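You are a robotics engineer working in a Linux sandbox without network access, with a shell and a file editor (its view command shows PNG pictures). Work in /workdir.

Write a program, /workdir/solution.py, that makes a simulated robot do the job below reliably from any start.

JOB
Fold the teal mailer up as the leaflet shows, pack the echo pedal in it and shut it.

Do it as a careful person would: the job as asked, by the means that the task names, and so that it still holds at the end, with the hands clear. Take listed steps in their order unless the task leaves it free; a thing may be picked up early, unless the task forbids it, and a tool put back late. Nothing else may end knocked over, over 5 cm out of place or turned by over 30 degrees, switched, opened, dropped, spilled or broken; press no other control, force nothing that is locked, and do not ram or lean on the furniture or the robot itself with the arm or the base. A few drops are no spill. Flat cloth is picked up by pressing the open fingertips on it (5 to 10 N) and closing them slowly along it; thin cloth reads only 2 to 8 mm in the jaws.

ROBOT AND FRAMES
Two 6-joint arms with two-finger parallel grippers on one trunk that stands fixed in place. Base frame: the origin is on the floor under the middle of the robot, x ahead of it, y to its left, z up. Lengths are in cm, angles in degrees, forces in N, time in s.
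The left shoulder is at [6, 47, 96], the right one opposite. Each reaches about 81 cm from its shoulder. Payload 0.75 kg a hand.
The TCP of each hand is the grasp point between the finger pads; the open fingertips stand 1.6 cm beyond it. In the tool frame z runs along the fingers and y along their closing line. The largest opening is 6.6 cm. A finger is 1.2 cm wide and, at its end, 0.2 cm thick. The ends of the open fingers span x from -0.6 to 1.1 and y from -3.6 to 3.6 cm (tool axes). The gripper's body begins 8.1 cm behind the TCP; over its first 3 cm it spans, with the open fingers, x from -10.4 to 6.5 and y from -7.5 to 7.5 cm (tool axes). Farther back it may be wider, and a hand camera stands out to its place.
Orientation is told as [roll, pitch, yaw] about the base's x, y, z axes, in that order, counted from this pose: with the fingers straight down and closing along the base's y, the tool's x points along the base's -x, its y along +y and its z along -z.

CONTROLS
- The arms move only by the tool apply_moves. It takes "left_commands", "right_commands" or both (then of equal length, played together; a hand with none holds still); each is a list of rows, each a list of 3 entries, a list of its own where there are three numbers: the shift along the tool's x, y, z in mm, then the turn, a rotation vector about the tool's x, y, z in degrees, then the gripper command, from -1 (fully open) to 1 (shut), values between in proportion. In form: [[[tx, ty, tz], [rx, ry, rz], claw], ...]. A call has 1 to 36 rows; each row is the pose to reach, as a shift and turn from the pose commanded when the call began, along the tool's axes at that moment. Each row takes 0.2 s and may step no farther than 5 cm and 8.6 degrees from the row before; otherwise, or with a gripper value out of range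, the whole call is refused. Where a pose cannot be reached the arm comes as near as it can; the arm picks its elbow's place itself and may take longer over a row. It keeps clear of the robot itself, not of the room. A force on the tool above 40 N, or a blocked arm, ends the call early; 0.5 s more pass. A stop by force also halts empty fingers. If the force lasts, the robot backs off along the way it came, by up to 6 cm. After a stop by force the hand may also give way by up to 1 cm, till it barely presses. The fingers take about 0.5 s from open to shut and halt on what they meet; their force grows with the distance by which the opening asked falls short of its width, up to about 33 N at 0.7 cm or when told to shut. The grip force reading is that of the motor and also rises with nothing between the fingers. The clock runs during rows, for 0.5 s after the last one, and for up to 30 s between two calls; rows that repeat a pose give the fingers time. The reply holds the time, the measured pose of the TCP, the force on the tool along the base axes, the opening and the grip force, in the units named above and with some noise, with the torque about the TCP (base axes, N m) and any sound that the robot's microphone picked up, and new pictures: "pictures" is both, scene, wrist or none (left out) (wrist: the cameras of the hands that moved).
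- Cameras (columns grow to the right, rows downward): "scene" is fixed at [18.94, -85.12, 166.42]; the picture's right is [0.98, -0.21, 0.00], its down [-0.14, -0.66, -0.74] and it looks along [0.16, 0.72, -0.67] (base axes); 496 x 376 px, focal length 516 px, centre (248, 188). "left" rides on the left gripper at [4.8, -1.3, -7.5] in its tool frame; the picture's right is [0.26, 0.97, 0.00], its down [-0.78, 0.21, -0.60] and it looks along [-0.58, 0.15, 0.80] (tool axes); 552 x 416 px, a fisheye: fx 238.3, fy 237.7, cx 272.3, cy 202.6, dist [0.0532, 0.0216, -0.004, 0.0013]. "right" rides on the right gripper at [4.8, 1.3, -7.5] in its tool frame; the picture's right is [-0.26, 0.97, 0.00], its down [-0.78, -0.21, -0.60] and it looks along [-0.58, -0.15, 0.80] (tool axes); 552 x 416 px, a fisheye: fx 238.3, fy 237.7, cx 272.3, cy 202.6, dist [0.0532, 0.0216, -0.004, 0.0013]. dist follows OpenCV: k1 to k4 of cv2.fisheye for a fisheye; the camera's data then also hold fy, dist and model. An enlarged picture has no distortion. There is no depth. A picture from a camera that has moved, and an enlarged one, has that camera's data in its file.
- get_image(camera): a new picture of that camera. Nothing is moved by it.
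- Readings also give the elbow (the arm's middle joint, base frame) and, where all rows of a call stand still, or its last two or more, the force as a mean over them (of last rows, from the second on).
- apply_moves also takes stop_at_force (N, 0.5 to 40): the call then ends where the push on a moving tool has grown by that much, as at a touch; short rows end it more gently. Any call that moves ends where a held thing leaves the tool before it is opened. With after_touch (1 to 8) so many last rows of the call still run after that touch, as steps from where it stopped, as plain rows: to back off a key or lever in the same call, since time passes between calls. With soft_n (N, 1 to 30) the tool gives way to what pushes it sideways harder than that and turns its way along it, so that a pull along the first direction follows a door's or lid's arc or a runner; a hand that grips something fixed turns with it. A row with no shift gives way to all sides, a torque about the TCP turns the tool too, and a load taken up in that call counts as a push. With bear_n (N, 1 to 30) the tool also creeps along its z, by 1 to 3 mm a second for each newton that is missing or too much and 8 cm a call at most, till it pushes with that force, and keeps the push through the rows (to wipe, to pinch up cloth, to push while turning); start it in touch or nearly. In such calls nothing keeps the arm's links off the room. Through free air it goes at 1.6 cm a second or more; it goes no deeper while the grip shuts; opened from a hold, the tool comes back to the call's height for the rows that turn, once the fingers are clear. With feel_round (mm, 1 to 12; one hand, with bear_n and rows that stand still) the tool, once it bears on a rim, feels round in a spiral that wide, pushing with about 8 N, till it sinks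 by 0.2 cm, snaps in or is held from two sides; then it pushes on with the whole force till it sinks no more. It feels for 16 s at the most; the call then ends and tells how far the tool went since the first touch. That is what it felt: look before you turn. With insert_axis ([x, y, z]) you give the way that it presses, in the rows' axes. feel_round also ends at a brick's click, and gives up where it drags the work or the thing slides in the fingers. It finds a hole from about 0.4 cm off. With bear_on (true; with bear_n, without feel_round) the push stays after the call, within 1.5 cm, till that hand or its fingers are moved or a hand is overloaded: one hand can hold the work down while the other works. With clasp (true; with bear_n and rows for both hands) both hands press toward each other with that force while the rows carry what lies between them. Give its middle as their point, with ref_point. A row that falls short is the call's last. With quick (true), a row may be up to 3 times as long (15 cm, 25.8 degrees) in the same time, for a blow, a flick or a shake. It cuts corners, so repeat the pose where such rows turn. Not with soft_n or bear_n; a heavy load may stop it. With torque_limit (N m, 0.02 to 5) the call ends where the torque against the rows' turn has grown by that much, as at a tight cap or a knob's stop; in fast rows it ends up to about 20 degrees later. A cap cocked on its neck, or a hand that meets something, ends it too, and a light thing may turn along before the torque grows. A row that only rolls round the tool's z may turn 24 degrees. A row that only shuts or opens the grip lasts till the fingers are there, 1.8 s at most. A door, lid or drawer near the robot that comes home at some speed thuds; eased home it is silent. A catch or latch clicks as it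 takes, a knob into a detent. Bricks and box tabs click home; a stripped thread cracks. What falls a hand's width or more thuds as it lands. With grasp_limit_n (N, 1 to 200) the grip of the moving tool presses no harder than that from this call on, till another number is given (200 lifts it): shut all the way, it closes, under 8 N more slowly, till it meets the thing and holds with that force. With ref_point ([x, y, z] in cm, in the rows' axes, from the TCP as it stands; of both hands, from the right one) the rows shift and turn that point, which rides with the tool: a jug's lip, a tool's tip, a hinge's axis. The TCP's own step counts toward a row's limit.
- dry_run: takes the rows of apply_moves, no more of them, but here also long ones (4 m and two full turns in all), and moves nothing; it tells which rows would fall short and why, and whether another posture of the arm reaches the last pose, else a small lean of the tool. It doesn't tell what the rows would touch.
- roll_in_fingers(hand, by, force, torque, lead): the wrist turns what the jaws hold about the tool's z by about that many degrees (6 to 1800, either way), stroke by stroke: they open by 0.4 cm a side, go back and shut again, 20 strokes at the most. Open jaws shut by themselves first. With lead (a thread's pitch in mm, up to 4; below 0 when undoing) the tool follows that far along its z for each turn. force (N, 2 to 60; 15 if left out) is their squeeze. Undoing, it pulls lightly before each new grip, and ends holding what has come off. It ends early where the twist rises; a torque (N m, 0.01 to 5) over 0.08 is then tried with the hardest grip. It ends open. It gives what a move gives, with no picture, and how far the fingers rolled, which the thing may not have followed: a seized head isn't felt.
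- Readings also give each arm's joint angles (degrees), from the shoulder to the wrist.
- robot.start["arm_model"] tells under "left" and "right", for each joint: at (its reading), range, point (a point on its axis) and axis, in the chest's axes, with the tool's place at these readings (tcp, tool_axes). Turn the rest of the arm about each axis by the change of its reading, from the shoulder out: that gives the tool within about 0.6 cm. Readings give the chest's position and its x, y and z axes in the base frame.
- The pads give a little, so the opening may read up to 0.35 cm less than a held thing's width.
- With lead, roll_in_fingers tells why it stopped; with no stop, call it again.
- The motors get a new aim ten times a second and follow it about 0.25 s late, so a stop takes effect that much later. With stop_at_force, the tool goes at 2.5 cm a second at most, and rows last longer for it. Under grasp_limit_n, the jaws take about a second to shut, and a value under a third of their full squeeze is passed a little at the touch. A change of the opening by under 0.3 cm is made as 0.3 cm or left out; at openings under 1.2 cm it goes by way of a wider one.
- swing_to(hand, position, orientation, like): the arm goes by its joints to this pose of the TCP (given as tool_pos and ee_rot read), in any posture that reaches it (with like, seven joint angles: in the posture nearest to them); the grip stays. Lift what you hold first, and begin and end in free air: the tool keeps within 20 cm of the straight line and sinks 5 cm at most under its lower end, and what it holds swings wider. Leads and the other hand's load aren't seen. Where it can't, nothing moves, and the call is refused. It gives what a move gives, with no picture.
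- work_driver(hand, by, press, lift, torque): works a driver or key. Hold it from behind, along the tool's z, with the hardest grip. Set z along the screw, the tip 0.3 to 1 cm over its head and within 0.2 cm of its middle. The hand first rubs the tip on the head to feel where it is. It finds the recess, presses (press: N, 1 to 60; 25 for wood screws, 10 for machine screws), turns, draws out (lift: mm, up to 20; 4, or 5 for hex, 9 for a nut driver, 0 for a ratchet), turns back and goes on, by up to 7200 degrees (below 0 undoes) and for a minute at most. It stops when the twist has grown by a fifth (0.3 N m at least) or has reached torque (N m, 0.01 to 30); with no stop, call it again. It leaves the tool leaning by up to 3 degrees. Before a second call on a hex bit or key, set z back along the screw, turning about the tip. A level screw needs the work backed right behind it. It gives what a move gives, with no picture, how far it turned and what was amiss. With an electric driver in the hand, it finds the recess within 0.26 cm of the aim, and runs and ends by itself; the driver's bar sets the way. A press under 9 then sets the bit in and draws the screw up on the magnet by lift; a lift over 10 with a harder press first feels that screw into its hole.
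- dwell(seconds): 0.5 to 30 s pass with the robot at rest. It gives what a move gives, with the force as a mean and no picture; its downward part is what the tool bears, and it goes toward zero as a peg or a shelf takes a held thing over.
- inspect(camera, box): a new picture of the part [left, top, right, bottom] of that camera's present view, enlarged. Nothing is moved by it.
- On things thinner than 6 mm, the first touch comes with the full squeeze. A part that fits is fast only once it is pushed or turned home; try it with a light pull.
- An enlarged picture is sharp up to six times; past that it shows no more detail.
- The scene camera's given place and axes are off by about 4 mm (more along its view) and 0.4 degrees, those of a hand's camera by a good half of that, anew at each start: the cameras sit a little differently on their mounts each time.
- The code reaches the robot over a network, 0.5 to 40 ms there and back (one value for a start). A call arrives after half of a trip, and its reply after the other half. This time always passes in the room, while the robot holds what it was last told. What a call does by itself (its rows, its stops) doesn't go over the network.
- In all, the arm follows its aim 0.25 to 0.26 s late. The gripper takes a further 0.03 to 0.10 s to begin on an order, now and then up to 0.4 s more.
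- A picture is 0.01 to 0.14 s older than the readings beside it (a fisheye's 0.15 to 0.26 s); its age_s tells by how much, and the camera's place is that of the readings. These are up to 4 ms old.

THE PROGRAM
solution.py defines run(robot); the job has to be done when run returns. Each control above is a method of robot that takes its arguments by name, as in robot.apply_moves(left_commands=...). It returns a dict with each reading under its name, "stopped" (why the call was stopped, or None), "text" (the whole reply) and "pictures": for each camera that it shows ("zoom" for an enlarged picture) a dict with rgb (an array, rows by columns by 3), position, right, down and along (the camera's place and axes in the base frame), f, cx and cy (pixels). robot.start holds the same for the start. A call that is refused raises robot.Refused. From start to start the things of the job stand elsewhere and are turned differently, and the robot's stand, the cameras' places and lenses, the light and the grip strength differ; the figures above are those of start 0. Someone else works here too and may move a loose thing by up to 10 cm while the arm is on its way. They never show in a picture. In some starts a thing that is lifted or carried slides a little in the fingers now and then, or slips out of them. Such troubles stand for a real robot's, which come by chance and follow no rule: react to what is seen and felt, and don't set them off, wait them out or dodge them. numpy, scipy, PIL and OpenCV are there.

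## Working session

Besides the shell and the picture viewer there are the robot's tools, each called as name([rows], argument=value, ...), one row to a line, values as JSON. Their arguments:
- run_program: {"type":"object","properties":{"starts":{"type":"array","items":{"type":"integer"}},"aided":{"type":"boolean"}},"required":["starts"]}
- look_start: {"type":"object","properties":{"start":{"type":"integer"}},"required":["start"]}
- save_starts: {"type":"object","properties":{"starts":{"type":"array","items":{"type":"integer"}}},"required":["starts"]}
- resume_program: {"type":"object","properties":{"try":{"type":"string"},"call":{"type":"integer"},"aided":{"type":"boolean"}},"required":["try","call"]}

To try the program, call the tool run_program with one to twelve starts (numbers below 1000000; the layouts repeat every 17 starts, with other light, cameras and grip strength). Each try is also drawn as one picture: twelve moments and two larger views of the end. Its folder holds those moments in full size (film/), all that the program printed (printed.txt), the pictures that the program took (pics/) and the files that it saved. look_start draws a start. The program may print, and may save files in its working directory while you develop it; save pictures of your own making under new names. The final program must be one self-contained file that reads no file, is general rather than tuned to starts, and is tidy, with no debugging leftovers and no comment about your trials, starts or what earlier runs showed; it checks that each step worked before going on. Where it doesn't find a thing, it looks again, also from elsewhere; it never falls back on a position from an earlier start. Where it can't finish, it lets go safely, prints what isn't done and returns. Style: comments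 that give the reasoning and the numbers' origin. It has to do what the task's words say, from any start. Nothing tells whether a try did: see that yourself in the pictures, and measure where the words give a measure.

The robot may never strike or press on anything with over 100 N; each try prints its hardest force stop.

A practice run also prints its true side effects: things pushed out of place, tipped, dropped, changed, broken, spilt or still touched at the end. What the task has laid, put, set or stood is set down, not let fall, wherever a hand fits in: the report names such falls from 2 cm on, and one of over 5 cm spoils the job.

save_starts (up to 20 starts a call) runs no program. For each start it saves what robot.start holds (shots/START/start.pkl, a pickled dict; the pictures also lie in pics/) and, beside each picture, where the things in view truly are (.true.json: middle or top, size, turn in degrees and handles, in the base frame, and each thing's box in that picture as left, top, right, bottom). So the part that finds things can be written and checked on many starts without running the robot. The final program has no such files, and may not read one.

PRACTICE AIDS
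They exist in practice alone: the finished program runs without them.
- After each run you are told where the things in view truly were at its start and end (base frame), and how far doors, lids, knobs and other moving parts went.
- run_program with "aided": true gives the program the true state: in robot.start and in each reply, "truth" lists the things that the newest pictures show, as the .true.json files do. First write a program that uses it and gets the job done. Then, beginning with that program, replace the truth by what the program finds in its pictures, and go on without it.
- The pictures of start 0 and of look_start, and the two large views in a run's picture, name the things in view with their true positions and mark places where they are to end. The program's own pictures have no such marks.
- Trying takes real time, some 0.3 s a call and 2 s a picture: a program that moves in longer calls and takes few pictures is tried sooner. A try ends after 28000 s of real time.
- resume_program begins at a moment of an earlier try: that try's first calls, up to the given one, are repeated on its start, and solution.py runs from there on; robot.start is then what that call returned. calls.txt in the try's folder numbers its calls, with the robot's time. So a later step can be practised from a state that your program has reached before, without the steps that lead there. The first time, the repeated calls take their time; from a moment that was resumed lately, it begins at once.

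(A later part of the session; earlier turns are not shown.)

```bash
cd /workdir && ls && ls runs && cat build.py && cat src/a_geom.py src/b_arm.py
```

```text
build.py
cal.pkl
cal1.py
cal2.py
cal3.py
cal4.py
cal5.py
e.py
geo.py
m1.png
m2.png
pics
runs
shots
solution.py
src
start0
tl.py
002_start10
003_start2
004_start10
005_start10
006_start10
007_start10
008_start10
009_start10
009_start12
009_start7
import glob,sys
s=''.join(open(f).read() for f in sorted(glob.glob('/workdir/src/[a-z]_*.py')))
if 'final' not in sys.argv: s+=open('/workdir/src/dev.py').read()+open('/workdir/e.py').read()
open('/workdir/solution.py','w').write(s); compile(s,'solution.py','exec')
import cv2
import numpy as np
from scipy.spatial.transform import Rotation

HANDS = ("left", "right")
SIDE = {"left": 1, "right": -1}
OTHER = {"left": "right", "right": "left"}
UP = np.array([0.0, 0.0, 1.0])


class GiveUp(Exception):
    """A step could not be done; the text says what is left undone."""


# ----------------------------------------------------------------------------- geometry

def rot(vector):
    """Rotation matrix of a rotation vector in degrees."""
    return cv2.Rodrigues(np.radians(np.array(vector, float)))[0]


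def rotvec(matrix):
    return Rotation.from_matrix(matrix).as_rotvec(degrees=True)


def unit(vector):
    vector = np.array(vector, float)
    return vector / (np.linalg.norm(vector, axis=-1, keepdims=True) + 1e-12)


def cos(degrees):
    return np.cos(np.radians(degrees))


def sin(degrees):
    return np.sin(np.radians(degrees))


def wrap(degrees, period=360.0):
    return (degrees + period / 2) % period - period / 2


def inside(polygon, points):
    """Which of the 2-D points lie in the polygon (even-odd rule)."""
    a, b = polygon, np.roll(polygon, -1, 0)
    x, y = points[:, :1], points[:, 1:2]
    cut = (b[:, 0] - a[:, 0]) * (y - a[:, 1]) / (b[:, 1] - a[:, 1] + 1e-12) + a[:, 0]
    return (((a[:, 1] > y) != (b[:, 1] > y)) & (x < cut)).sum(1) % 2 == 1


# ----------------------------------------------------------------------------- arms

# Link sizes (cm) as robot.start["arm_model"] gives them: the elbow stands 30 cm up and 6 cm ahead of the shoulder.
UPPER_ARM, FOREARM, WRIST_TO_TCP = np.array([6.0, 0.0, 30.0]), 30.0, 19.96
DOWN = np.diag([-1.0, 1.0, -1.0])                       # tool axes at roll = pitch = yaw = 0
FLANGE = np.array([[0.0, 0, 1], [0, 1, 0], [-1, 0, 0]])  # tool axes in the last link's frame
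TIP = np.array([0.25, 0.0, 1.6])                        # midway between the fingertips, in the tool frame
MAX_OPEN = 6.6
# A joint stops short of its command by its friction, and the shoulder also sags (degrees, command against reading).
FRICTION = np.array([0.14, 1.05, 0.35, 0.2, 0.17, 0.2])
SAG = np.array([0.0, 0.7, 0.1, 0.0, 0.15, 0.0])
STIFFNESS = np.array([4.3, 4.6, 4.0, 0.8, 0.8, 0.5])    # N m per degree


class Arm:
    """One arm's kinematics. Poses are true ones (fingertip place, tool axes): the joints' offsets are added in."""

    def __init__(self, hand, reply):
        self.hand, self.side = hand, SIDE[hand]
        self.shoulder = np.round(np.array(reply["chest position"]) + reply["arm_model"][hand]["point"][1], 1)
        self.offset = np.zeros(6)   # true joint angle minus its reading
        self.mount = np.zeros(6)    # the camera's shift and turn on its mount, in tool axes
        self.friction, self.sag = FRICTION.copy(), SAG.copy()
        self.read(reply)
        self.command = self.read_pose()   # the TCP pose that the robot was last told
        self.goal = self.pose() + (self.width,)
        self.push = np.zeros(3)

    def read(self, reply):
        self.tcp = np.array(reply[self.hand + "_tool_pos"], float)
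        self.axes = Rotation.from_euler("xyz", reply[self.hand + "_ee_rot"], degrees=True).as_matrix() @ DOWN
        self.joints = np.delete(np.array(reply[self.hand + "_joint angles"], float), 2)
        self.width = reply[self.hand + "_gripper_width"]
        self.force = np.array(reply[self.hand + "_wrist_force"], float)

    def read_pose(self):
        return self.tcp.copy(), self.axes.copy()

    def chain(self, q):
        """TCP, tool axes, and each joint's point and axis at the joint angles q."""
        s = self.side
        turns = [(0, 0, -s * q[0]), (0, q[1], 0), (0, q[2] - 90, 0), (-s * q[3], 0, 0), (0, q[4], 0), (-s * q[5], 0, 0)]
        local = [(0, 0, -s), (0, 1, 0), (0, 1, 0), (-s, 0, 0), (0, 1, 0), (-s, 0, 0)]
        links = {1: UPPER_ARM, 3: (FOREARM, 0, 0), 5: (WRIST_TO_TCP, 0, 0)}
        p, frame, points, axes = self.shoulder, np.eye(3), [], []
        for j in range(6):
            points.append(p)
            axes.append(frame @ local[j])
            frame = frame @ rot(turns[j])
            p = p + frame @ links.get(j, (0, 0, 0))
        return p, frame @ FLANGE, np.array(points), np.array(axes)

    def jacobian(self, q, point):
        """Shift (cm) of a point that rides with the tool, and the tool's turn, per degree of each joint."""
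        _, _, points, axes = self.chain(q)
        return np.vstack([np.radians(np.cross(axes, point - points)).T, axes.T])

    def solve(self, tip, axes):
        """Joint angles (elbow up) that put the fingertips there, and how far the wrist is short of full stretch."""
        wrist = tip - axes @ TIP - WRIST_TO_TCP * axes[:, 2] - self.shoulder
        upper, crank = np.linalg.norm(UPPER_ARM), np.degrees(np.arctan2(UPPER_ARM[0], UPPER_ARM[2]))
        slack = upper + FOREARM - np.linalg.norm(wrist)
        d = upper + FOREARM - max(slack, 0.2)
        heading = np.degrees(np.arctan2(wrist[1], wrist[0]))
        rise = np.degrees(np.arctan2(wrist[2], np.hypot(wrist[0], wrist[1])))
        lift = 90 - crank - rise - np.degrees(np.arccos((upper ** 2 + d ** 2 - FOREARM ** 2) / (2 * upper * d)))
        elbow = 180 + crank - np.degrees(np.arccos((upper ** 2 + FOREARM ** 2 - d ** 2) / (2 * upper * FOREARM)))
        forearm = rot((0, 0, heading)) @ rot((0, lift + elbow - 90, 0))
        a, b, c = Rotation.from_matrix(forearm.T @ axes @ FLANGE.T).as_euler("XYX", degrees=True)
        return np.array([-self.side * heading, lift, elbow, -self.side * a, b, -self.side * c]), slack

    def correction(self, joints):
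        """The rigid motion (turn, shift) that takes the tool as read to the tool as it truly is."""
        p, axes = self.chain(joints)[:2]
        true_p, true_axes = self.chain(joints + self.offset)[:2]
        turn = true_axes @ axes.T
        return turn, true_p - turn @ p

    def pose(self):
        turn, shift = self.correction(self.joints)
        return turn @ (self.tcp + self.axes @ TIP) + shift, turn @ self.axes


class Hands:
    """Plays paths of true fingertip poses on one or both arms."""

    def __init__(self, robot):
        self.robot = robot
        self.arms = {hand: Arm(hand, robot.start) for hand in HANDS}
        self.reply = robot.start

    def __getitem__(self, hand):
        return self.arms[hand]

    def take(self, reply):
        self.reply = reply
        for arm in self.arms.values():
            arm.read(reply)

    def swing(self, hand, tip, axes):
        """Go by swing_to, which also tells exactly what pose is commanded."""
        arm = self[hand]
        q = arm.solve(tip, axes)[0] - arm.offset - arm.sag
        p, told = arm.chain(q)[:2]
        angles = Rotation.from_matrix(told @ DOWN).as_euler("xyz", degrees=True)
        self.take(self.robot.swing_to(hand=hand, position=p.tolist(), orientation=angles.tolist(),
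                                      like=np.insert(q, 2, 0).tolist()))
        arm.command, arm.goal, arm.push = (p, told), (tip, axes, arm.goal[2]), np.zeros(3)

    def play(self, paths, speed=12.0, turn_speed=35.0, rest=1, pictures=None, **options):
        """paths: hand -> list of (tip, axes, opening, push in N), played together. Returns False after a stop."""
        rows = self.spread(paths, 0.2 * speed, 0.2 * turn_speed)
        commands = {hand: self.commands(self[hand], rows[hand], rest) for hand in paths}
        queue = list(zip(*commands.values()))
        told = [self[hand].command for hand in paths]
        queue = within_limits(told, queue)
        for first in range(0, len(queue), 36):
            part, arguments = queue[first:first + 36], dict(options)
            for k, hand in enumerate(paths):
                p0, axes0 = self[hand].command
                arguments[hand + "_commands"] = [
                    [(10 * axes0.T @ (row[k][0] - p0)).tolist(), rotvec(axes0.T @ row[k][1]).tolist(),
                     float(np.clip(1 - 2 * row[k][2] / MAX_OPEN, -1, 1))] for row in part]
            if pictures and first + 36 >= len(queue):
                arguments["pictures"] = pictures
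            self.take(self.robot.apply_moves(**arguments))
            for k, hand in enumerate(paths):
                self[hand].command = part[-1][k][:2]
            if self.reply["stopped"]:
                # A stop leaves the measured pose as the commanded one.
                for arm in self.arms.values():
                    arm.command, arm.goal, arm.push = arm.read_pose(), arm.pose() + (arm.goal[2],), np.zeros(3)
                return False
        for hand in paths:
            self[hand].goal, self[hand].push = rows[hand][-1][:3], rows[hand][-1][3]
        return True

    def spread(self, paths, step, turn_step):
        """Fill the paths in with rows no farther apart than step (cm) and turn_step (degrees)."""
        rows = {hand: [self[hand].goal + (self[hand].push,)] for hand in paths}
        for points in zip(*paths.values()):
            legs = {hand: (rows[hand][-1], point) for hand, point in zip(paths, points)}
            count = max(max(np.linalg.norm(b[0] - a[0]) / step, np.linalg.norm(rotvec(a[1].T @ b[1])) / turn_step,
                            abs(b[2] - a[2]) / 2.5, np.linalg.norm(b[3] - a[3]) / 6, 1) for a, b in legs.values())
            count = int(np.ceil(count - 1e-6))
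            for hand, (a, b) in legs.items():
                turn = rotvec(a[1].T @ b[1])
                for f in np.arange(1, count + 1) / count:
                    rows[hand].append((a[0] + f * (b[0] - a[0]), a[1] @ rot(f * turn), a[2] + f * (b[2] - a[2]),
                                       a[3] + f * (b[3] - a[3])))
        return rows

    @staticmethod
    def commands(arm, rows, rest):
        """TCP commands for the rows: each joint is led by its friction while it moves, and by the push asked for."""
        q = np.array([arm.solve(tip, axes)[0] for tip, axes, _, _ in rows])
        give = np.array([0.573 * arm.jacobian(a, row[0])[:3].T @ row[3] / STIFFNESS for a, row in zip(q, rows)])
        way = np.tanh(np.diff(q + give, axis=0) / 0.06)
        aims = q[1:] + give[1:] - arm.offset - arm.sag
        # The last lead is kept till the joints have arrived and then dropped, or they would creep on past the goal.
        aims = np.vstack([aims + way * arm.friction] + [aims[-1] + way[-1] * arm.friction] * rest + [aims[-1]])
        widths = [row[2] for row in rows[1:]] + [rows[-1][2]] * (rest + 1)
        arm.last = q[-1] - arm.offset, way[-1]
        return [arm.chain(aim)[:2] + (width,) for aim, width in zip(aims, widths)]


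def within_limits(told, queue):
    """Split any row that would step farther than a row may (5 cm, 8.6 degrees)."""
    result = []
    for row in queue:
        count = int(np.ceil(max(max(np.linalg.norm(b[0] - a[0]) / 4.9, np.linalg.norm(rotvec(a[1].T @ b[1])) / 8.5, 1)
                                for a, b in zip(told, row))))
        for f in np.arange(1, count + 1) / count:
            result.append([(a[0] + f * (b[0] - a[0]), a[1] @ rot(f * rotvec(a[1].T @ b[1])), b[2])
                           for a, b in zip(told, row)])
        told = row
    return result
```

```bash
cd /workdir && cat src/c_mailer.py src/d_see.py src/dev.py e.py tl.py
```

```text
# ----------------------------------------------------------------------------- the mailer

CARD = 0.3   # thickness (cm)


class Panel:
    """A stiff piece of the blank: its outline when flat, and the crease by which it hangs on its parent."""

    def __init__(self, parent, outline, pivot, axis):
        self.parent, self.outline = parent, np.array(outline, float)
        self.pivot, self.axis = np.array([*pivot, CARD / 2]), np.array([*axis, 0.0])


def cutting_pattern():
    """The blank as measured on rectified pictures, in cm: u from the base's middle toward the lid, v to the left."""
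    def mirrored(half, axis):
        other = np.array(half, float)[::-1]
        other[:, axis] *= -1
        return np.vstack([half, other])

    panels = {
        "base": Panel(None, mirrored([(-5.9, 9.83), (5.9, 9.83)], 1), (0, 0), (1, 0)),
        "front": Panel("base", mirrored([(-5.9, 9.55), (-11.38, 9.55), (-11.38, 1.0), (-10.7, 0.7), (-10.4, 0.1)], 1),
                       (-5.9, 0), (0, 1)),
        "back": Panel("base", mirrored([(5.9, 9.55), (11.39, 9.55)], 1), (5.9, 0), (0, -1)),
        "lid": Panel("back", mirrored([(11.39, 8.75), (22.9, 8.75)], 1), (11.39, 0), (0, -1)),
        "flap": Panel("lid", mirrored([(22.88, 8.27), (25.6, 8.27), (26.44, 8.1), (27.15, 7.62), (27.63, 6.9),
                                       (27.8, 6.07)], 1), (22.88, 0), (0, -1))}
    ear = np.array([(6.2, 9.49), (6.2, 14.6), (6.6, 15.0), (9.6, 15.0), (10.98, 12.5), (11.2, 9.49)])
    wing = [(11.7, 8.7), (11.8, 9.45), (12.25, 10.25), (12.95, 11.0), (13.8, 11.66), (15.05, 12.52), (16.45, 13.33),
            (20.6, 13.33), (22.2, 8.7)]
    inner = mirrored([(5.62, 16.02), (5.35, 21.33), (4.2, 21.33), (4.05, 21.6), (2.15, 21.6), (2.0, 21.33)], 0)
    for hand, s in SIDE.items():
        for name, parent, outline, crease in (
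                ("outer", "base", mirrored([(6.05, 9.83), (6.05, 15.34)], 0), 9.83),
                ("top", hand + " outer", mirrored([(5.65, 15.34), (5.62, 16.02)], 0), 15.34),
                ("inner", hand + " top", inner, 16.02),
                ("front ear", "front", ear * (-1, 1), 9.49),
                ("back ear", "back", ear, 9.49),
                ("wing", "lid", wing, 8.7)):
            panels[f"{hand} {name}"] = Panel(parent, np.array(outline) * (1, s), (0, s * crease), (s, 0))
    return panels


PANELS = cutting_pattern()
NAMES = list(PANELS)
CREASES = NAMES[1:]


def ancestors(name):
    return [] if name == "base" else [name] + ancestors(PANELS[name].parent)


def cut_edges(step=0.4):
    """Points along the cut edges of the flat blank: panel number, place, direction along and direction outward."""
    number, place, along, outward = [], [], [], []
    for k, panel in enumerate(PANELS.values()):
        for a, b in zip(panel.outline, np.roll(panel.outline, -1, 0)):
            t, count = unit(b - a), max(1, round(np.linalg.norm(b - a) / step))
            n = np.array([t[1], -t[0]])
            n = -n if inside(panel.outline, ((a + b) / 2 + 0.02 * n)[None])[0] else n
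            points = a + (np.arange(count)[:, None] + 0.5) / count * (b - a)
            creased = np.any([inside(other.outline, points + 0.08 * n) for other in PANELS.values()], 0)
            for point in points[~creased]:
                number.append(k)
                place.append([*point, CARD / 2])
                along.append([*t, 0])
                outward.append([*n, 0])
    return np.array(number), np.array(place), np.array(along), np.array(outward)


EDGE_PANEL, EDGE_PLACE, EDGE_ALONG, EDGE_OUT = cut_edges()
# MOVED_BY[panel, crease]: whether folding that crease moves that panel.
MOVED_BY = np.array([[crease in ancestors(name) for crease in CREASES] for name in NAMES])


class Mailer:
    """Where the mailer lies and how far each crease is folded (degrees, 0 flat, 90 as in the finished box)."""

    def __init__(self, place, heading, angles=None):
        self.place, self.heading = np.array(place, float), float(heading)
        self.angles = dict(angles or dict.fromkeys(CREASES, 0.0))

    def folded(self, angles):
        return Mailer(self.place, self.heading, {**self.angles, **angles})

    @property
    def axes(self):
        return rot((0, 0, self.heading))

    def world(self, point):
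        return self.place + np.asarray(point, float) @ self.axes.T

    def local(self, point):
        return (np.asarray(point, float) - self.place) @ self.axes

    def frames(self):
        """For each panel, the turn and shift that take it from the flat pattern to the base frame."""
        frames = {"base": (self.axes, self.place)}
        for name in CREASES:
            panel = PANELS[name]
            turn, shift = frames[panel.parent]
            fold = rot(panel.axis * self.angles[name])
            frames[name] = turn @ fold, shift + turn @ (panel.pivot - fold @ panel.pivot)
        return frames

    def point(self, name, flat):
        """Where a point (u, v, height over the table) of the flat panel now is."""
        turn, shift = self.frames()[name]
        return shift + turn @ np.array(flat, float)


# ----------------------------------------------------------------------------- seeing

def sample(image, pixels):
    """The image's values at these pixels; NaN off the picture."""
    pixels = np.asarray(pixels, np.float32)
    flat = pixels.reshape(-1, 2)
    flat = np.vstack([flat, np.zeros((-len(flat) % 512 or 512, 2), np.float32)]).reshape(-1, 512, 2)
    values = cv2.remap(image, flat, None, cv2.INTER_LINEAR, borderMode=cv2.BORDER_CONSTANT, borderValue=[np.nan] * 4)
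    return values.reshape(-1, *image.shape[2:])[:pixels.size // 2].reshape(pixels.shape[:-1] + image.shape[2:])


class View:
    """A picture, and the place and axes (right, down, along) of its camera once the known errors are taken out."""

    def __init__(self, picture, arm=None, scene_error=None):
        self.lens = {key: picture.get(key) for key in ("f", "fy", "cx", "cy", "dist", "model")}
        self.told = np.array(picture["position"]), np.column_stack([picture[k] for k in ("right", "down", "along")])
        self.arm, self.scene_error = arm, scene_error
        if arm:
            self.joints, self.tool = arm.joints.copy(), arm.axes.copy()
        self.jitter = np.zeros(6)   # what is left for this picture alone: shift and turn in the base frame
        self.rgb = cv2.GaussianBlur(picture["rgb"].astype(np.float32), (0, 0), 0.7)
        self.bright = self.rgb.mean(-1)
        # Green minus red is strongly positive on the card and negative on wood, floor and pedal, in any light.
        self.teal = self.rgb[..., 1] - self.rgb[..., 0]
        self.update()

    def update(self):
        p, axes = self.told
        if self.arm:
            turn, shift = self.arm.correction(self.joints)
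            p = turn @ (p + self.tool @ self.arm.mount[:3]) + shift
            axes = turn @ rot(self.tool @ self.arm.mount[3:]) @ axes
        else:
            p, axes = p + self.scene_error[:3], rot(self.scene_error[3:]) @ axes
        self.place, self.axes = p + self.jitter[:3], rot(self.jitter[3:]) @ axes

    def project(self, points):
        x, y, z = np.moveaxis((np.asarray(points, float) - self.place) @ self.axes, -1, 0)
        lens = self.lens
        if lens["model"] == "fisheye":
            r = np.hypot(x, y) + 1e-9
            t = np.arctan2(r, z)
            scale = t * (1 + sum(k * t ** (2 * i + 2) for i, k in enumerate(lens["dist"]))) / r
            scale = np.where(t < 1.2, scale, 1e4 / r)   # the lens's circle ends at about 70 degrees
            return np.stack([lens["cx"] + lens["f"] * scale * x, lens["cy"] + lens["fy"] * scale * y], -1)
        z = np.maximum(z, 1e-3)
        return np.stack([lens["cx"] + lens["f"] * x / z, lens["cy"] + lens["f"] * y / z], -1)


def table_grid(height, step):
    xs, ys = np.arange(0, 90, step), np.arange(-60, 60, step)
    return np.stack([*np.meshgrid(xs, ys), np.full((len(ys), len(xs)), height)], -1)


def find_blank(views, height, step=0.75):
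    """Rough place of the flat blank: its outline is slid and turned over a map of the table's teal and bare spots."""
    grid = table_grid(height, step)
    votes = 0
    for view in views:
        pixels = view.project(grid)
        bright = np.nan_to_num(sample(view.bright, pixels))
        tint = np.nan_to_num(sample(view.teal, pixels)) / (bright + 15)
        votes = votes + np.where(tint > 0.25, 1.0, np.where((tint < -0.05) & (bright > 70), -1.0, 0.0))
    votes = np.clip(votes, -1, 1).astype(np.float32)
    half, best = int(30 / step), (0, None)
    for heading in range(-180, 180, 3):
        shape = np.zeros((2 * half + 1, 2 * half + 1), np.float32)
        for panel in PANELS.values():
            corners = half + panel.outline @ rot((0, 0, heading))[:2, :2].T / step
            cv2.fillPoly(shape, [np.round(16 * corners).astype(np.int32)], 1.0, shift=4)
        rim = cv2.dilate(shape, np.ones((7, 7), np.uint8)) - shape
        score = cv2.filter2D(votes, -1, shape - rim, borderType=cv2.BORDER_CONSTANT) / (shape.sum() + rim.sum())
        if score.max() > best[0]:
            best = score.max(), Mailer(grid[np.unravel_index(score.argmax(), score.shape)], heading)
    return best[1] if best[0] > 0.35 else None


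class Outline:
    """The mailer's cut edges as one view should see them."""

    def __init__(self, view, mailer):
        frames = mailer.frames()
        turns, shifts = (np.array([frames[name][k] for name in NAMES]) for k in (0, 1))
        turn = turns[EDGE_PANEL]
        middle = shifts[EDGE_PANEL] + np.einsum("nij,nj->ni", turn, EDGE_PLACE)
        along, out = (np.einsum("nij,nj->ni", turn, d) for d in (EDGE_ALONG, EDGE_OUT))
        to_camera = unit(view.place - middle)
        facing = (turn[:, :, 2] * to_camera).sum(1)
        self.points = middle + turn[:, :, 2] * (np.sign(facing) * CARD / 2)[:, None]
        self.pixels = view.project(self.points)
        across = unit(view.project(self.points + 0.05 * along) - self.pixels)[:, ::-1] * (1, -1)
        sign = np.sign(((view.project(self.points + 0.05 * out) - self.pixels) * across).sum(1))
        self.normals = across * sign[:, None]
        # Pixels that each point moves along its normal for a centimetre along x, y and z.
        self.gain = np.stack([((view.project(self.points + 0.01 * d) - self.pixels) * self.normals).sum(1) / 0.01
                              for d in np.eye(3)], 1)
        height, width = view.teal.shape
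        self.seen = (self.pixels > 3).all(1) & (self.pixels < (width - 4, height - 4)).all(1) & (abs(facing) > 0.15)
        self.seen &= ~hidden(frames, view.place, self.points)
        # The edge is an outline against the table only if nothing of the mailer lies just beyond it.
        beyond = self.points + 0.7 * unit(self.gain)
        self.against_table = ~hidden(frames, view.place, view.place + 3 * (beyond - view.place))
        pivots = np.array([frames[name][1] + frames[name][0] @ PANELS[name].pivot for name in CREASES])
        axes = np.array([frames[name][0] @ PANELS[name].axis for name in CREASES])
        swing = np.radians(np.cross(axes, self.points[:, None] - pivots)) * MOVED_BY[EDGE_PANEL][..., None]
        spin = np.radians(np.cross(UP, self.points - mailer.place))
        self.by_mailer = np.column_stack([self.gain, (self.gain * spin).sum(1), (self.gain[:, None] * swing).sum(2)])
        self.by_camera = -np.column_stack([self.gain, np.radians(np.cross(self.points - view.place, self.gain))])


def hidden(frames, eye, points):
    """Which of the points lie behind a panel, seen from the eye."""
    result = np.zeros(len(points), bool)
    for name, (turn, shift) in frames.items():
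        a, b = (eye - shift) @ turn, (points - shift) @ turn
        face = CARD if a[2] > CARD / 2 else 0.0
        f = (face - a[2]) / (b[:, 2] - a[2] + 1e-12)
        between = (f > 0) & ((1 - f) * np.linalg.norm(b - a, axis=1) > 0.1)
        if between.any():
            result[between] |= inside(PANELS[name].outline, (a + f[between, None] * (b[between] - a))[:, :2])
    return result


def match_edges(view, outline, reach):
    """For the outline's points: how many pixels outward the picture's edge lies, and which points found one."""
    index = np.flatnonzero(outline.seen & outline.against_table)
    steps = np.arange(-reach - 4, reach + 4.1, 0.5)
    pixels = outline.pixels[index, None] + steps[:, None] * outline.normals[index, None]
    teal, bright = sample(view.teal, pixels), sample(view.bright, pixels)
    tint = teal / (bright + 15)
    drop = np.nan_to_num(teal[:, 6:-10] - teal[:, 10:-6])
    fits = (tint[:, :-16] > 0.15) & (tint[:, 16:] < -0.03) & (bright[:, 16:] > 45)
    score = np.where(fits, drop, 0) * np.exp(-0.5 * (steps[8:-8] / reach) ** 2)
    best, around = score.argmax(1), np.arange(-4, 5)
    near = np.take_along_axis(drop, np.clip(best[:, None] + around, 0, drop.shape[1] - 1), 1)
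    weight = np.maximum(near - 0.5 * near[:, 4:5], 0)
    offset = steps[8:-8][best] + 0.5 * (weight * around).sum(1) / (weight.sum(1) + 1e-9)
    found = score.max(1, initial=0) > 5
    return index[found], offset[found]


# How far the calibration's parts may be off (cm and degrees), from the robot's description.
OFFSET_SPREAD = np.array([1.0, 1.0, 1.0, 2.5, 2.0, 2.5])
MOUNT_SPREAD = np.array([0.25] * 3 + [0.25] * 3)
SCENE_SPREAD = np.array([0.6] * 3 + [0.4] * 3)
JITTER_SPREAD = np.array([0.05] * 3 + [0.1] * 3)


def fit(views, mailer, spread, reaches, calibrate=False):
    """Move the mailer's model onto its edges in the views (robust Gauss-Newton). Returns it and the share that fits.

    spread: how far x, y, table height, heading and each crease may be from the given mailer.
    With calibrate, the arms' joint offsets and the cameras' errors are fitted too.
    """
    state = np.array([*mailer.place, mailer.heading, *mailer.angles.values()])
    blocks = [(state, state.copy(), np.maximum(spread, 1e-4))]
    if calibrate:
        for view in views:
            parts = ([(view.arm.offset, OFFSET_SPREAD), (view.arm.mount, MOUNT_SPREAD)] if view.arm
                     else [(view.scene_error, SCENE_SPREAD)])
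            blocks += [(value, np.zeros(6), sigma) for value, sigma in parts if not any(value is b[0] for b in blocks)]
    blocks += [(view.jitter, np.zeros(6), JITTER_SPREAD * (1 if view.arm else 0.3)) for view in views]
    starts = np.cumsum([0] + [len(block[0]) for block in blocks])
    column = {id(block[0]): slice(a, b) for block, a, b in zip(blocks, starts, starts[1:])}
    stiffness = np.concatenate([block[2] for block in blocks]) ** -2.0
    for reach in reaches:
        rows, offsets = [], []
        for view in views:
            outline = Outline(view, mailer)
            index, offset = match_edges(view, outline, reach)
            row, by_camera = np.zeros((len(index), starts[-1])), outline.by_camera[index]
            row[:, column[id(state)]], row[:, column[id(view.jitter)]] = outline.by_mailer[index], by_camera
            if calibrate and view.arm:
                row[:, column[id(view.arm.offset)]] = by_camera @ view.arm.jacobian(view.joints + view.arm.offset, view.place)
                row[:, column[id(view.arm.mount)]] = by_camera @ np.kron(np.eye(2), view.tool)
            elif calibrate:
                row[:, column[id(view.scene_error)]] = by_camera
            rows.append(row)
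            offsets.append(offset)
        rows, offsets = np.vstack(rows), np.concatenate(offsets)
        pull = stiffness * np.concatenate([mean - value for value, mean, _ in blocks])
        noise, step = max(0.7, reach / 5), np.zeros(starts[-1])
        for k in range(6):
            weight = noise ** -2 / (1 + ((offsets - rows @ step) / (noise * (3 if k < 2 else 1))) ** 2)
            information = rows.T @ (rows * weight[:, None]) + np.diag(stiffness)
            step = np.linalg.solve(information, rows.T @ (weight * offsets) + pull)
        for value, _, _ in blocks:
            value += step[column[id(value)]]
        for view in views:
            view.update()
        mailer = Mailer(state[:3], state[3], zip(CREASES, state[4:]))
    mailer.error = np.sqrt(np.diag(np.linalg.inv(information))[:len(state)])
    return mailer, int((abs(offsets - rows @ step) < 1.2).sum()), len(offsets)


# ---- development harness
import pickle, os, time
np.set_printoptions(precision=2, suppress=True, linewidth=200)
TN={'front':'front wall','back':'back wall','lid':'lid','flap':'tuck flap'}
for _h in HANDS:
    for _a,_b in (('outer','outer wall'),('top','wall top'),('inner','inner wall'),('front ear','front ear'),('back ear','back ear'),('wing','lid wing')): TN[_h+' '+_a]=_h+' '+_b
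def short(n): return n if ' ' not in n else n[0]+'.'+{'outer':'O','top':'W','inner':'I','front ear':'fe','back ear':'be','wing':'wg'}[n.split(' ',1)[1]]
def true_mailer(truth,prior=None):
    T={t['name']:t for t in truth}; ang=dict(prior.angles) if prior else dict.fromkeys(CREASES,0.); seen=[]
    for n,k in TN.items():
        if 'teal mailer '+k in T: ang[n]=T['teal mailer '+k]['now']; seen.append(n)
    m=Mailer([0,0,0],0,ang); A=[];B=[]
    for n in seen:
        if all(a in seen for a in ancestors(n)[1:]):
            pv=PANELS[n].pivot.copy()
            if 'ear' in n: pv[0]=8.73*(1 if 'back' in n else -1)
            if 'wing' in n: pv[0]=16.99
            A.append(m.point(n,pv)[:2]); B.append(T['teal mailer '+TN[n]]['pivot'][:2])
    if len(A)>=3:
        A=np.array(A)@[1,1j];B=np.array(B)@[1,1j]; z=((B-B.mean())*np.conj(A-A.mean())).sum(); z/=abs(z); c=B.mean()-z*A.mean()
        m=Mailer([c.real,c.imag,74],np.degrees(np.angle(z)),ang)
    elif 'teal mailer' in T: m=Mailer([*T['teal mailer']['centre'][:2],74],T['teal mailer']['yaw']+90,ang)
    elif prior: m=prior.folded(ang)
    m.seen=seen; m.tilt=T.get('teal mailer',{}).get('tilt'); return m
def mstr(m):
    seen=getattr(m,'seen',CREASES)
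    return f"[{m.place[0]:.2f} {m.place[1]:.2f} h{m.heading:.1f}{' TILT%s'%m.tilt if getattr(m,'tilt',0) else ''}] "+' '.join(f"{short(n)}{a:.0f}{'' if n in seen else '?'}" for n,a in m.angles.items() if abs(a)>=.7)
class Rec:
    def __init__(s,r,n0=0): s._r=r; s.start=r.start; s.Refused=r.Refused; s.n=n0; s.log=[('start',{},s._strip(r.start))]
    def _strip(s,rep): return {k:(v if k!='pictures' else {c:{a:x for a,x in p.items() if a!='rgb'} for c,p in v.items()}) for k,v in rep.items()}
    def __getattr__(s,n):
        f=getattr(s._r,n)
        def g(**k):
            rep=f(**k); s.n+=1; s.log.append((n,k,s._strip(rep)))
            if rep.get('stopped'): print('  STOP',s.n,rep['stopped'][:110])
            for l in rep.get('text','').split('\n'):
                if 'sound' in l or 'heard' in l or 'short' in l: print('  >>',s.n,l[:200])
            return rep
        return g
    def dump(s): pickle.dump(s.log,open('log.pkl','wb'))
def hand_axes(hand, back=0., out=0., yaw=0.):
    s=SIDE[hand]
    return rot((-s*out, back, 0)) @ rot((0,0,s*yaw)) @ DOWN
CAL=[((30,18,22),(0,0,-20)),((36,16,14),(-25,25,30)),((32,14,14),(15,30,-50)),((38,16,14),(10,-5,-90)),((30,16,12),(-25,-5,-60)),((36,18,14),(-10,40,-10)),((34,18,18),(10,0,20))]
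def run(robot):
    robot=Rec(robot)
    try: run2(robot)
    finally: robot.dump()
def run2(robot):
    H=Hands(robot); se=np.zeros(6); views=[]; Z=np.zeros(3)
    for h in HANDS: H.swing(h,np.array([30,SIDE[h]*22,98.]),hand_axes(h,0,0,-20))
    for k,(p,a) in enumerate(CAL):
        H.play({h:[(np.array([p[0],SIDE[h]*p[1],74+p[2]]),hand_axes(h,*a),6.6,Z)] for h in HANDS},pictures='both' if k==0 else 'wrist',rest=2)
        for h in HANDS:
            print(h[0],'q',H[h].joints.round(),'err',H[h].joints-H[h].last[0],H[h].last[1].round(),'tip',H[h].pose()[0]-H[h].goal[0])
            views.append(View(H.reply['pictures'][h],H[h]))
        if k==0: views.append(View(H.reply['pictures']['scene'],None,se))
    t=time.process_time()
    m=find_blank(views[:3],74.); print(mstr(m))
    m,a,b=fit(views,m,np.r_[2,2,1,5,np.zeros(16)],(40,30,20,12,8,5,4,4),True)
    print(mstr(m),m.place,m.error[:4],a,b,'true',mstr(true_mailer(robot.start['truth'])),time.process_time()-t)
    for h in HANDS: print(H[h].offset,H[h].mount)
    print(se,np.array([v.jitter for v in views]).std(0))
    # tracking test with small slow moves
    rng=np.random.default_rng(0)
    for k in range(14):
        tgt=np.array([36,16,84.])+rng.uniform(-3,3,3); a=rng.uniform(-8,8,3)+[-10,20,0]
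        H.play({h:[(tgt*[1,SIDE[h],1],hand_axes(h,*a),6.6,Z)] for h in HANDS},speed=5,rest=k%2)
        for h in HANDS: print(h[0],'err',H[h].joints-H[h].last[0],H[h].last[1].round(),'tip',H[h].pose()[0]-H[h].goal[0])
    H.take(robot.dwell(seconds=10))
    for h in HANDS: print(h[0],'err',H[h].joints-H[h].last[0])
import json,glob,sys,numpy as np,cv2
from PIL import Image,ImageDraw
exec(open('/workdir/src/lib0.py').read())
def load(f):
    d=json.load(open(f[:-4]+'.json')); d={k:(np.array(v) if isinstance(v,list) else v) for k,v in d.items()}
    d['rgb']=np.array(Image.open(f).convert('RGB')); return d
def sheet(ims,c,name,scale=1,labels=None,gamma=1):
    ims=[Image.open(i).convert('RGB') if isinstance(i,str) else Image.fromarray(i) if isinstance(i,np.ndarray) else i for i in ims]
    if gamma!=1: ims=[i.point(lambda v:255*(v/255)**gamma) for i in ims]
    ims=[i.resize((int(i.size[0]*scale),int(i.size[1]*scale)),Image.LANCZOS) for i in ims]
    w=max(i.size[0] for i in ims);h=max(i.size[1] for i in ims)
    r=(len(ims)+c-1)//c
    S=Image.new('RGB',(w*c,h*r)); D=ImageDraw.Draw(S)
    for k,i in enumerate(ims):
        S.paste(i,(w*(k%c),h*(k//c)))
        if labels: D.text((w*(k%c)+3,h*(k//c)+3),str(labels[k]),fill=(255,255,0))
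    S.save(name)
def lastrun(): return sorted(glob.glob('/workdir/runs/*'),key=lambda s:int(s.split('/')[-1].split('_')[0]))[-1]
def ortho(pic,o,a,b,ra,rb,s):
    A,B=np.meshgrid(np.arange(ra[0],ra[1],1/s),np.arange(rb[0],rb[1],1/s))
    uv=project(pic,o+A[...,None]*a+B[...,None]*b).astype(np.float32)
    im=cv2.remap(pic['rgb'],uv[...,0],uv[...,1],cv2.INTER_LINEAR)
    return im
def grid(im,ra,rb,s,step=1):
    im=im.copy(); ov=im.copy()
    for x in range(int(np.ceil(ra[0])),int(ra[1])+1,step):
        X=int((x-ra[0])*s); cv2.line(ov,(X,0),(X,im.shape[0]),(255,0,0) if x%5==0 else (0,0,0),1)
    for y in range(int(np.ceil(rb[0])),int(rb[1])+1,step):
        Y=int((y-rb[0])*s); cv2.line(ov,(0,Y),(im.shape[1],Y),(255,0,0) if y%5==0 else (0,0,0),1)
    im=cv2.addWeighted(im,.7,ov,.3,0)
    for x in range(int(np.ceil(ra[0])),int(ra[1])+1):
        if x%5==0: cv2.putText(im,str(x),(int((x-ra[0])*s)+2,12),0,.45,(255,0,0),1)
    for y in range(int(np.ceil(rb[0])),int(rb[1])+1):
        if y%5==0: cv2.putText(im,str(y),(2,int((y-rb[0])*s)-2),0,.45,(255,0,0),1)
    return im
def loadlog(run):
    """log entries with rgb attached (pictures matched in order per camera)"""
    log=pickle.load(open(run+'/log.pkl','rb')); files={}
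    for f in sorted(glob.glob(run+'/pics/*.png'),key=lambda s:int(s.split('/')[-1].split('_')[0])): files.setdefault(f.split('_')[-1][:-4],[]).append(f)
    for n,a,rep in log:
        for c,p in (rep.get('pictures') or {}).items():
            fs=files.get(c,[])
            while fs:
                f=fs.pop(0); j=json.load(open(f[:-4]+'.json'))
                if np.allclose(j['position'],p['position'],atol=.011) and abs(j['cx']-p['cx'])<.2 and abs(j.get('age_s',0)-p.get('age_s',0))<1e-3: p['file']=f; break
    return log
def rgbof(p): return dict(p,rgb=np.array(Image.open(p['file']).convert('RGB')))
```

```bash
cd /workdir && sed -i 's/((36,16,14),(-25,25,30))/((34,16,14),(-8,25,30))/' e.py && python3 build.py && ls start0/pics
```

```text
000_left.json
000_left.png
000_right.json
000_right.png
000_scene.json
000_scene.png
```

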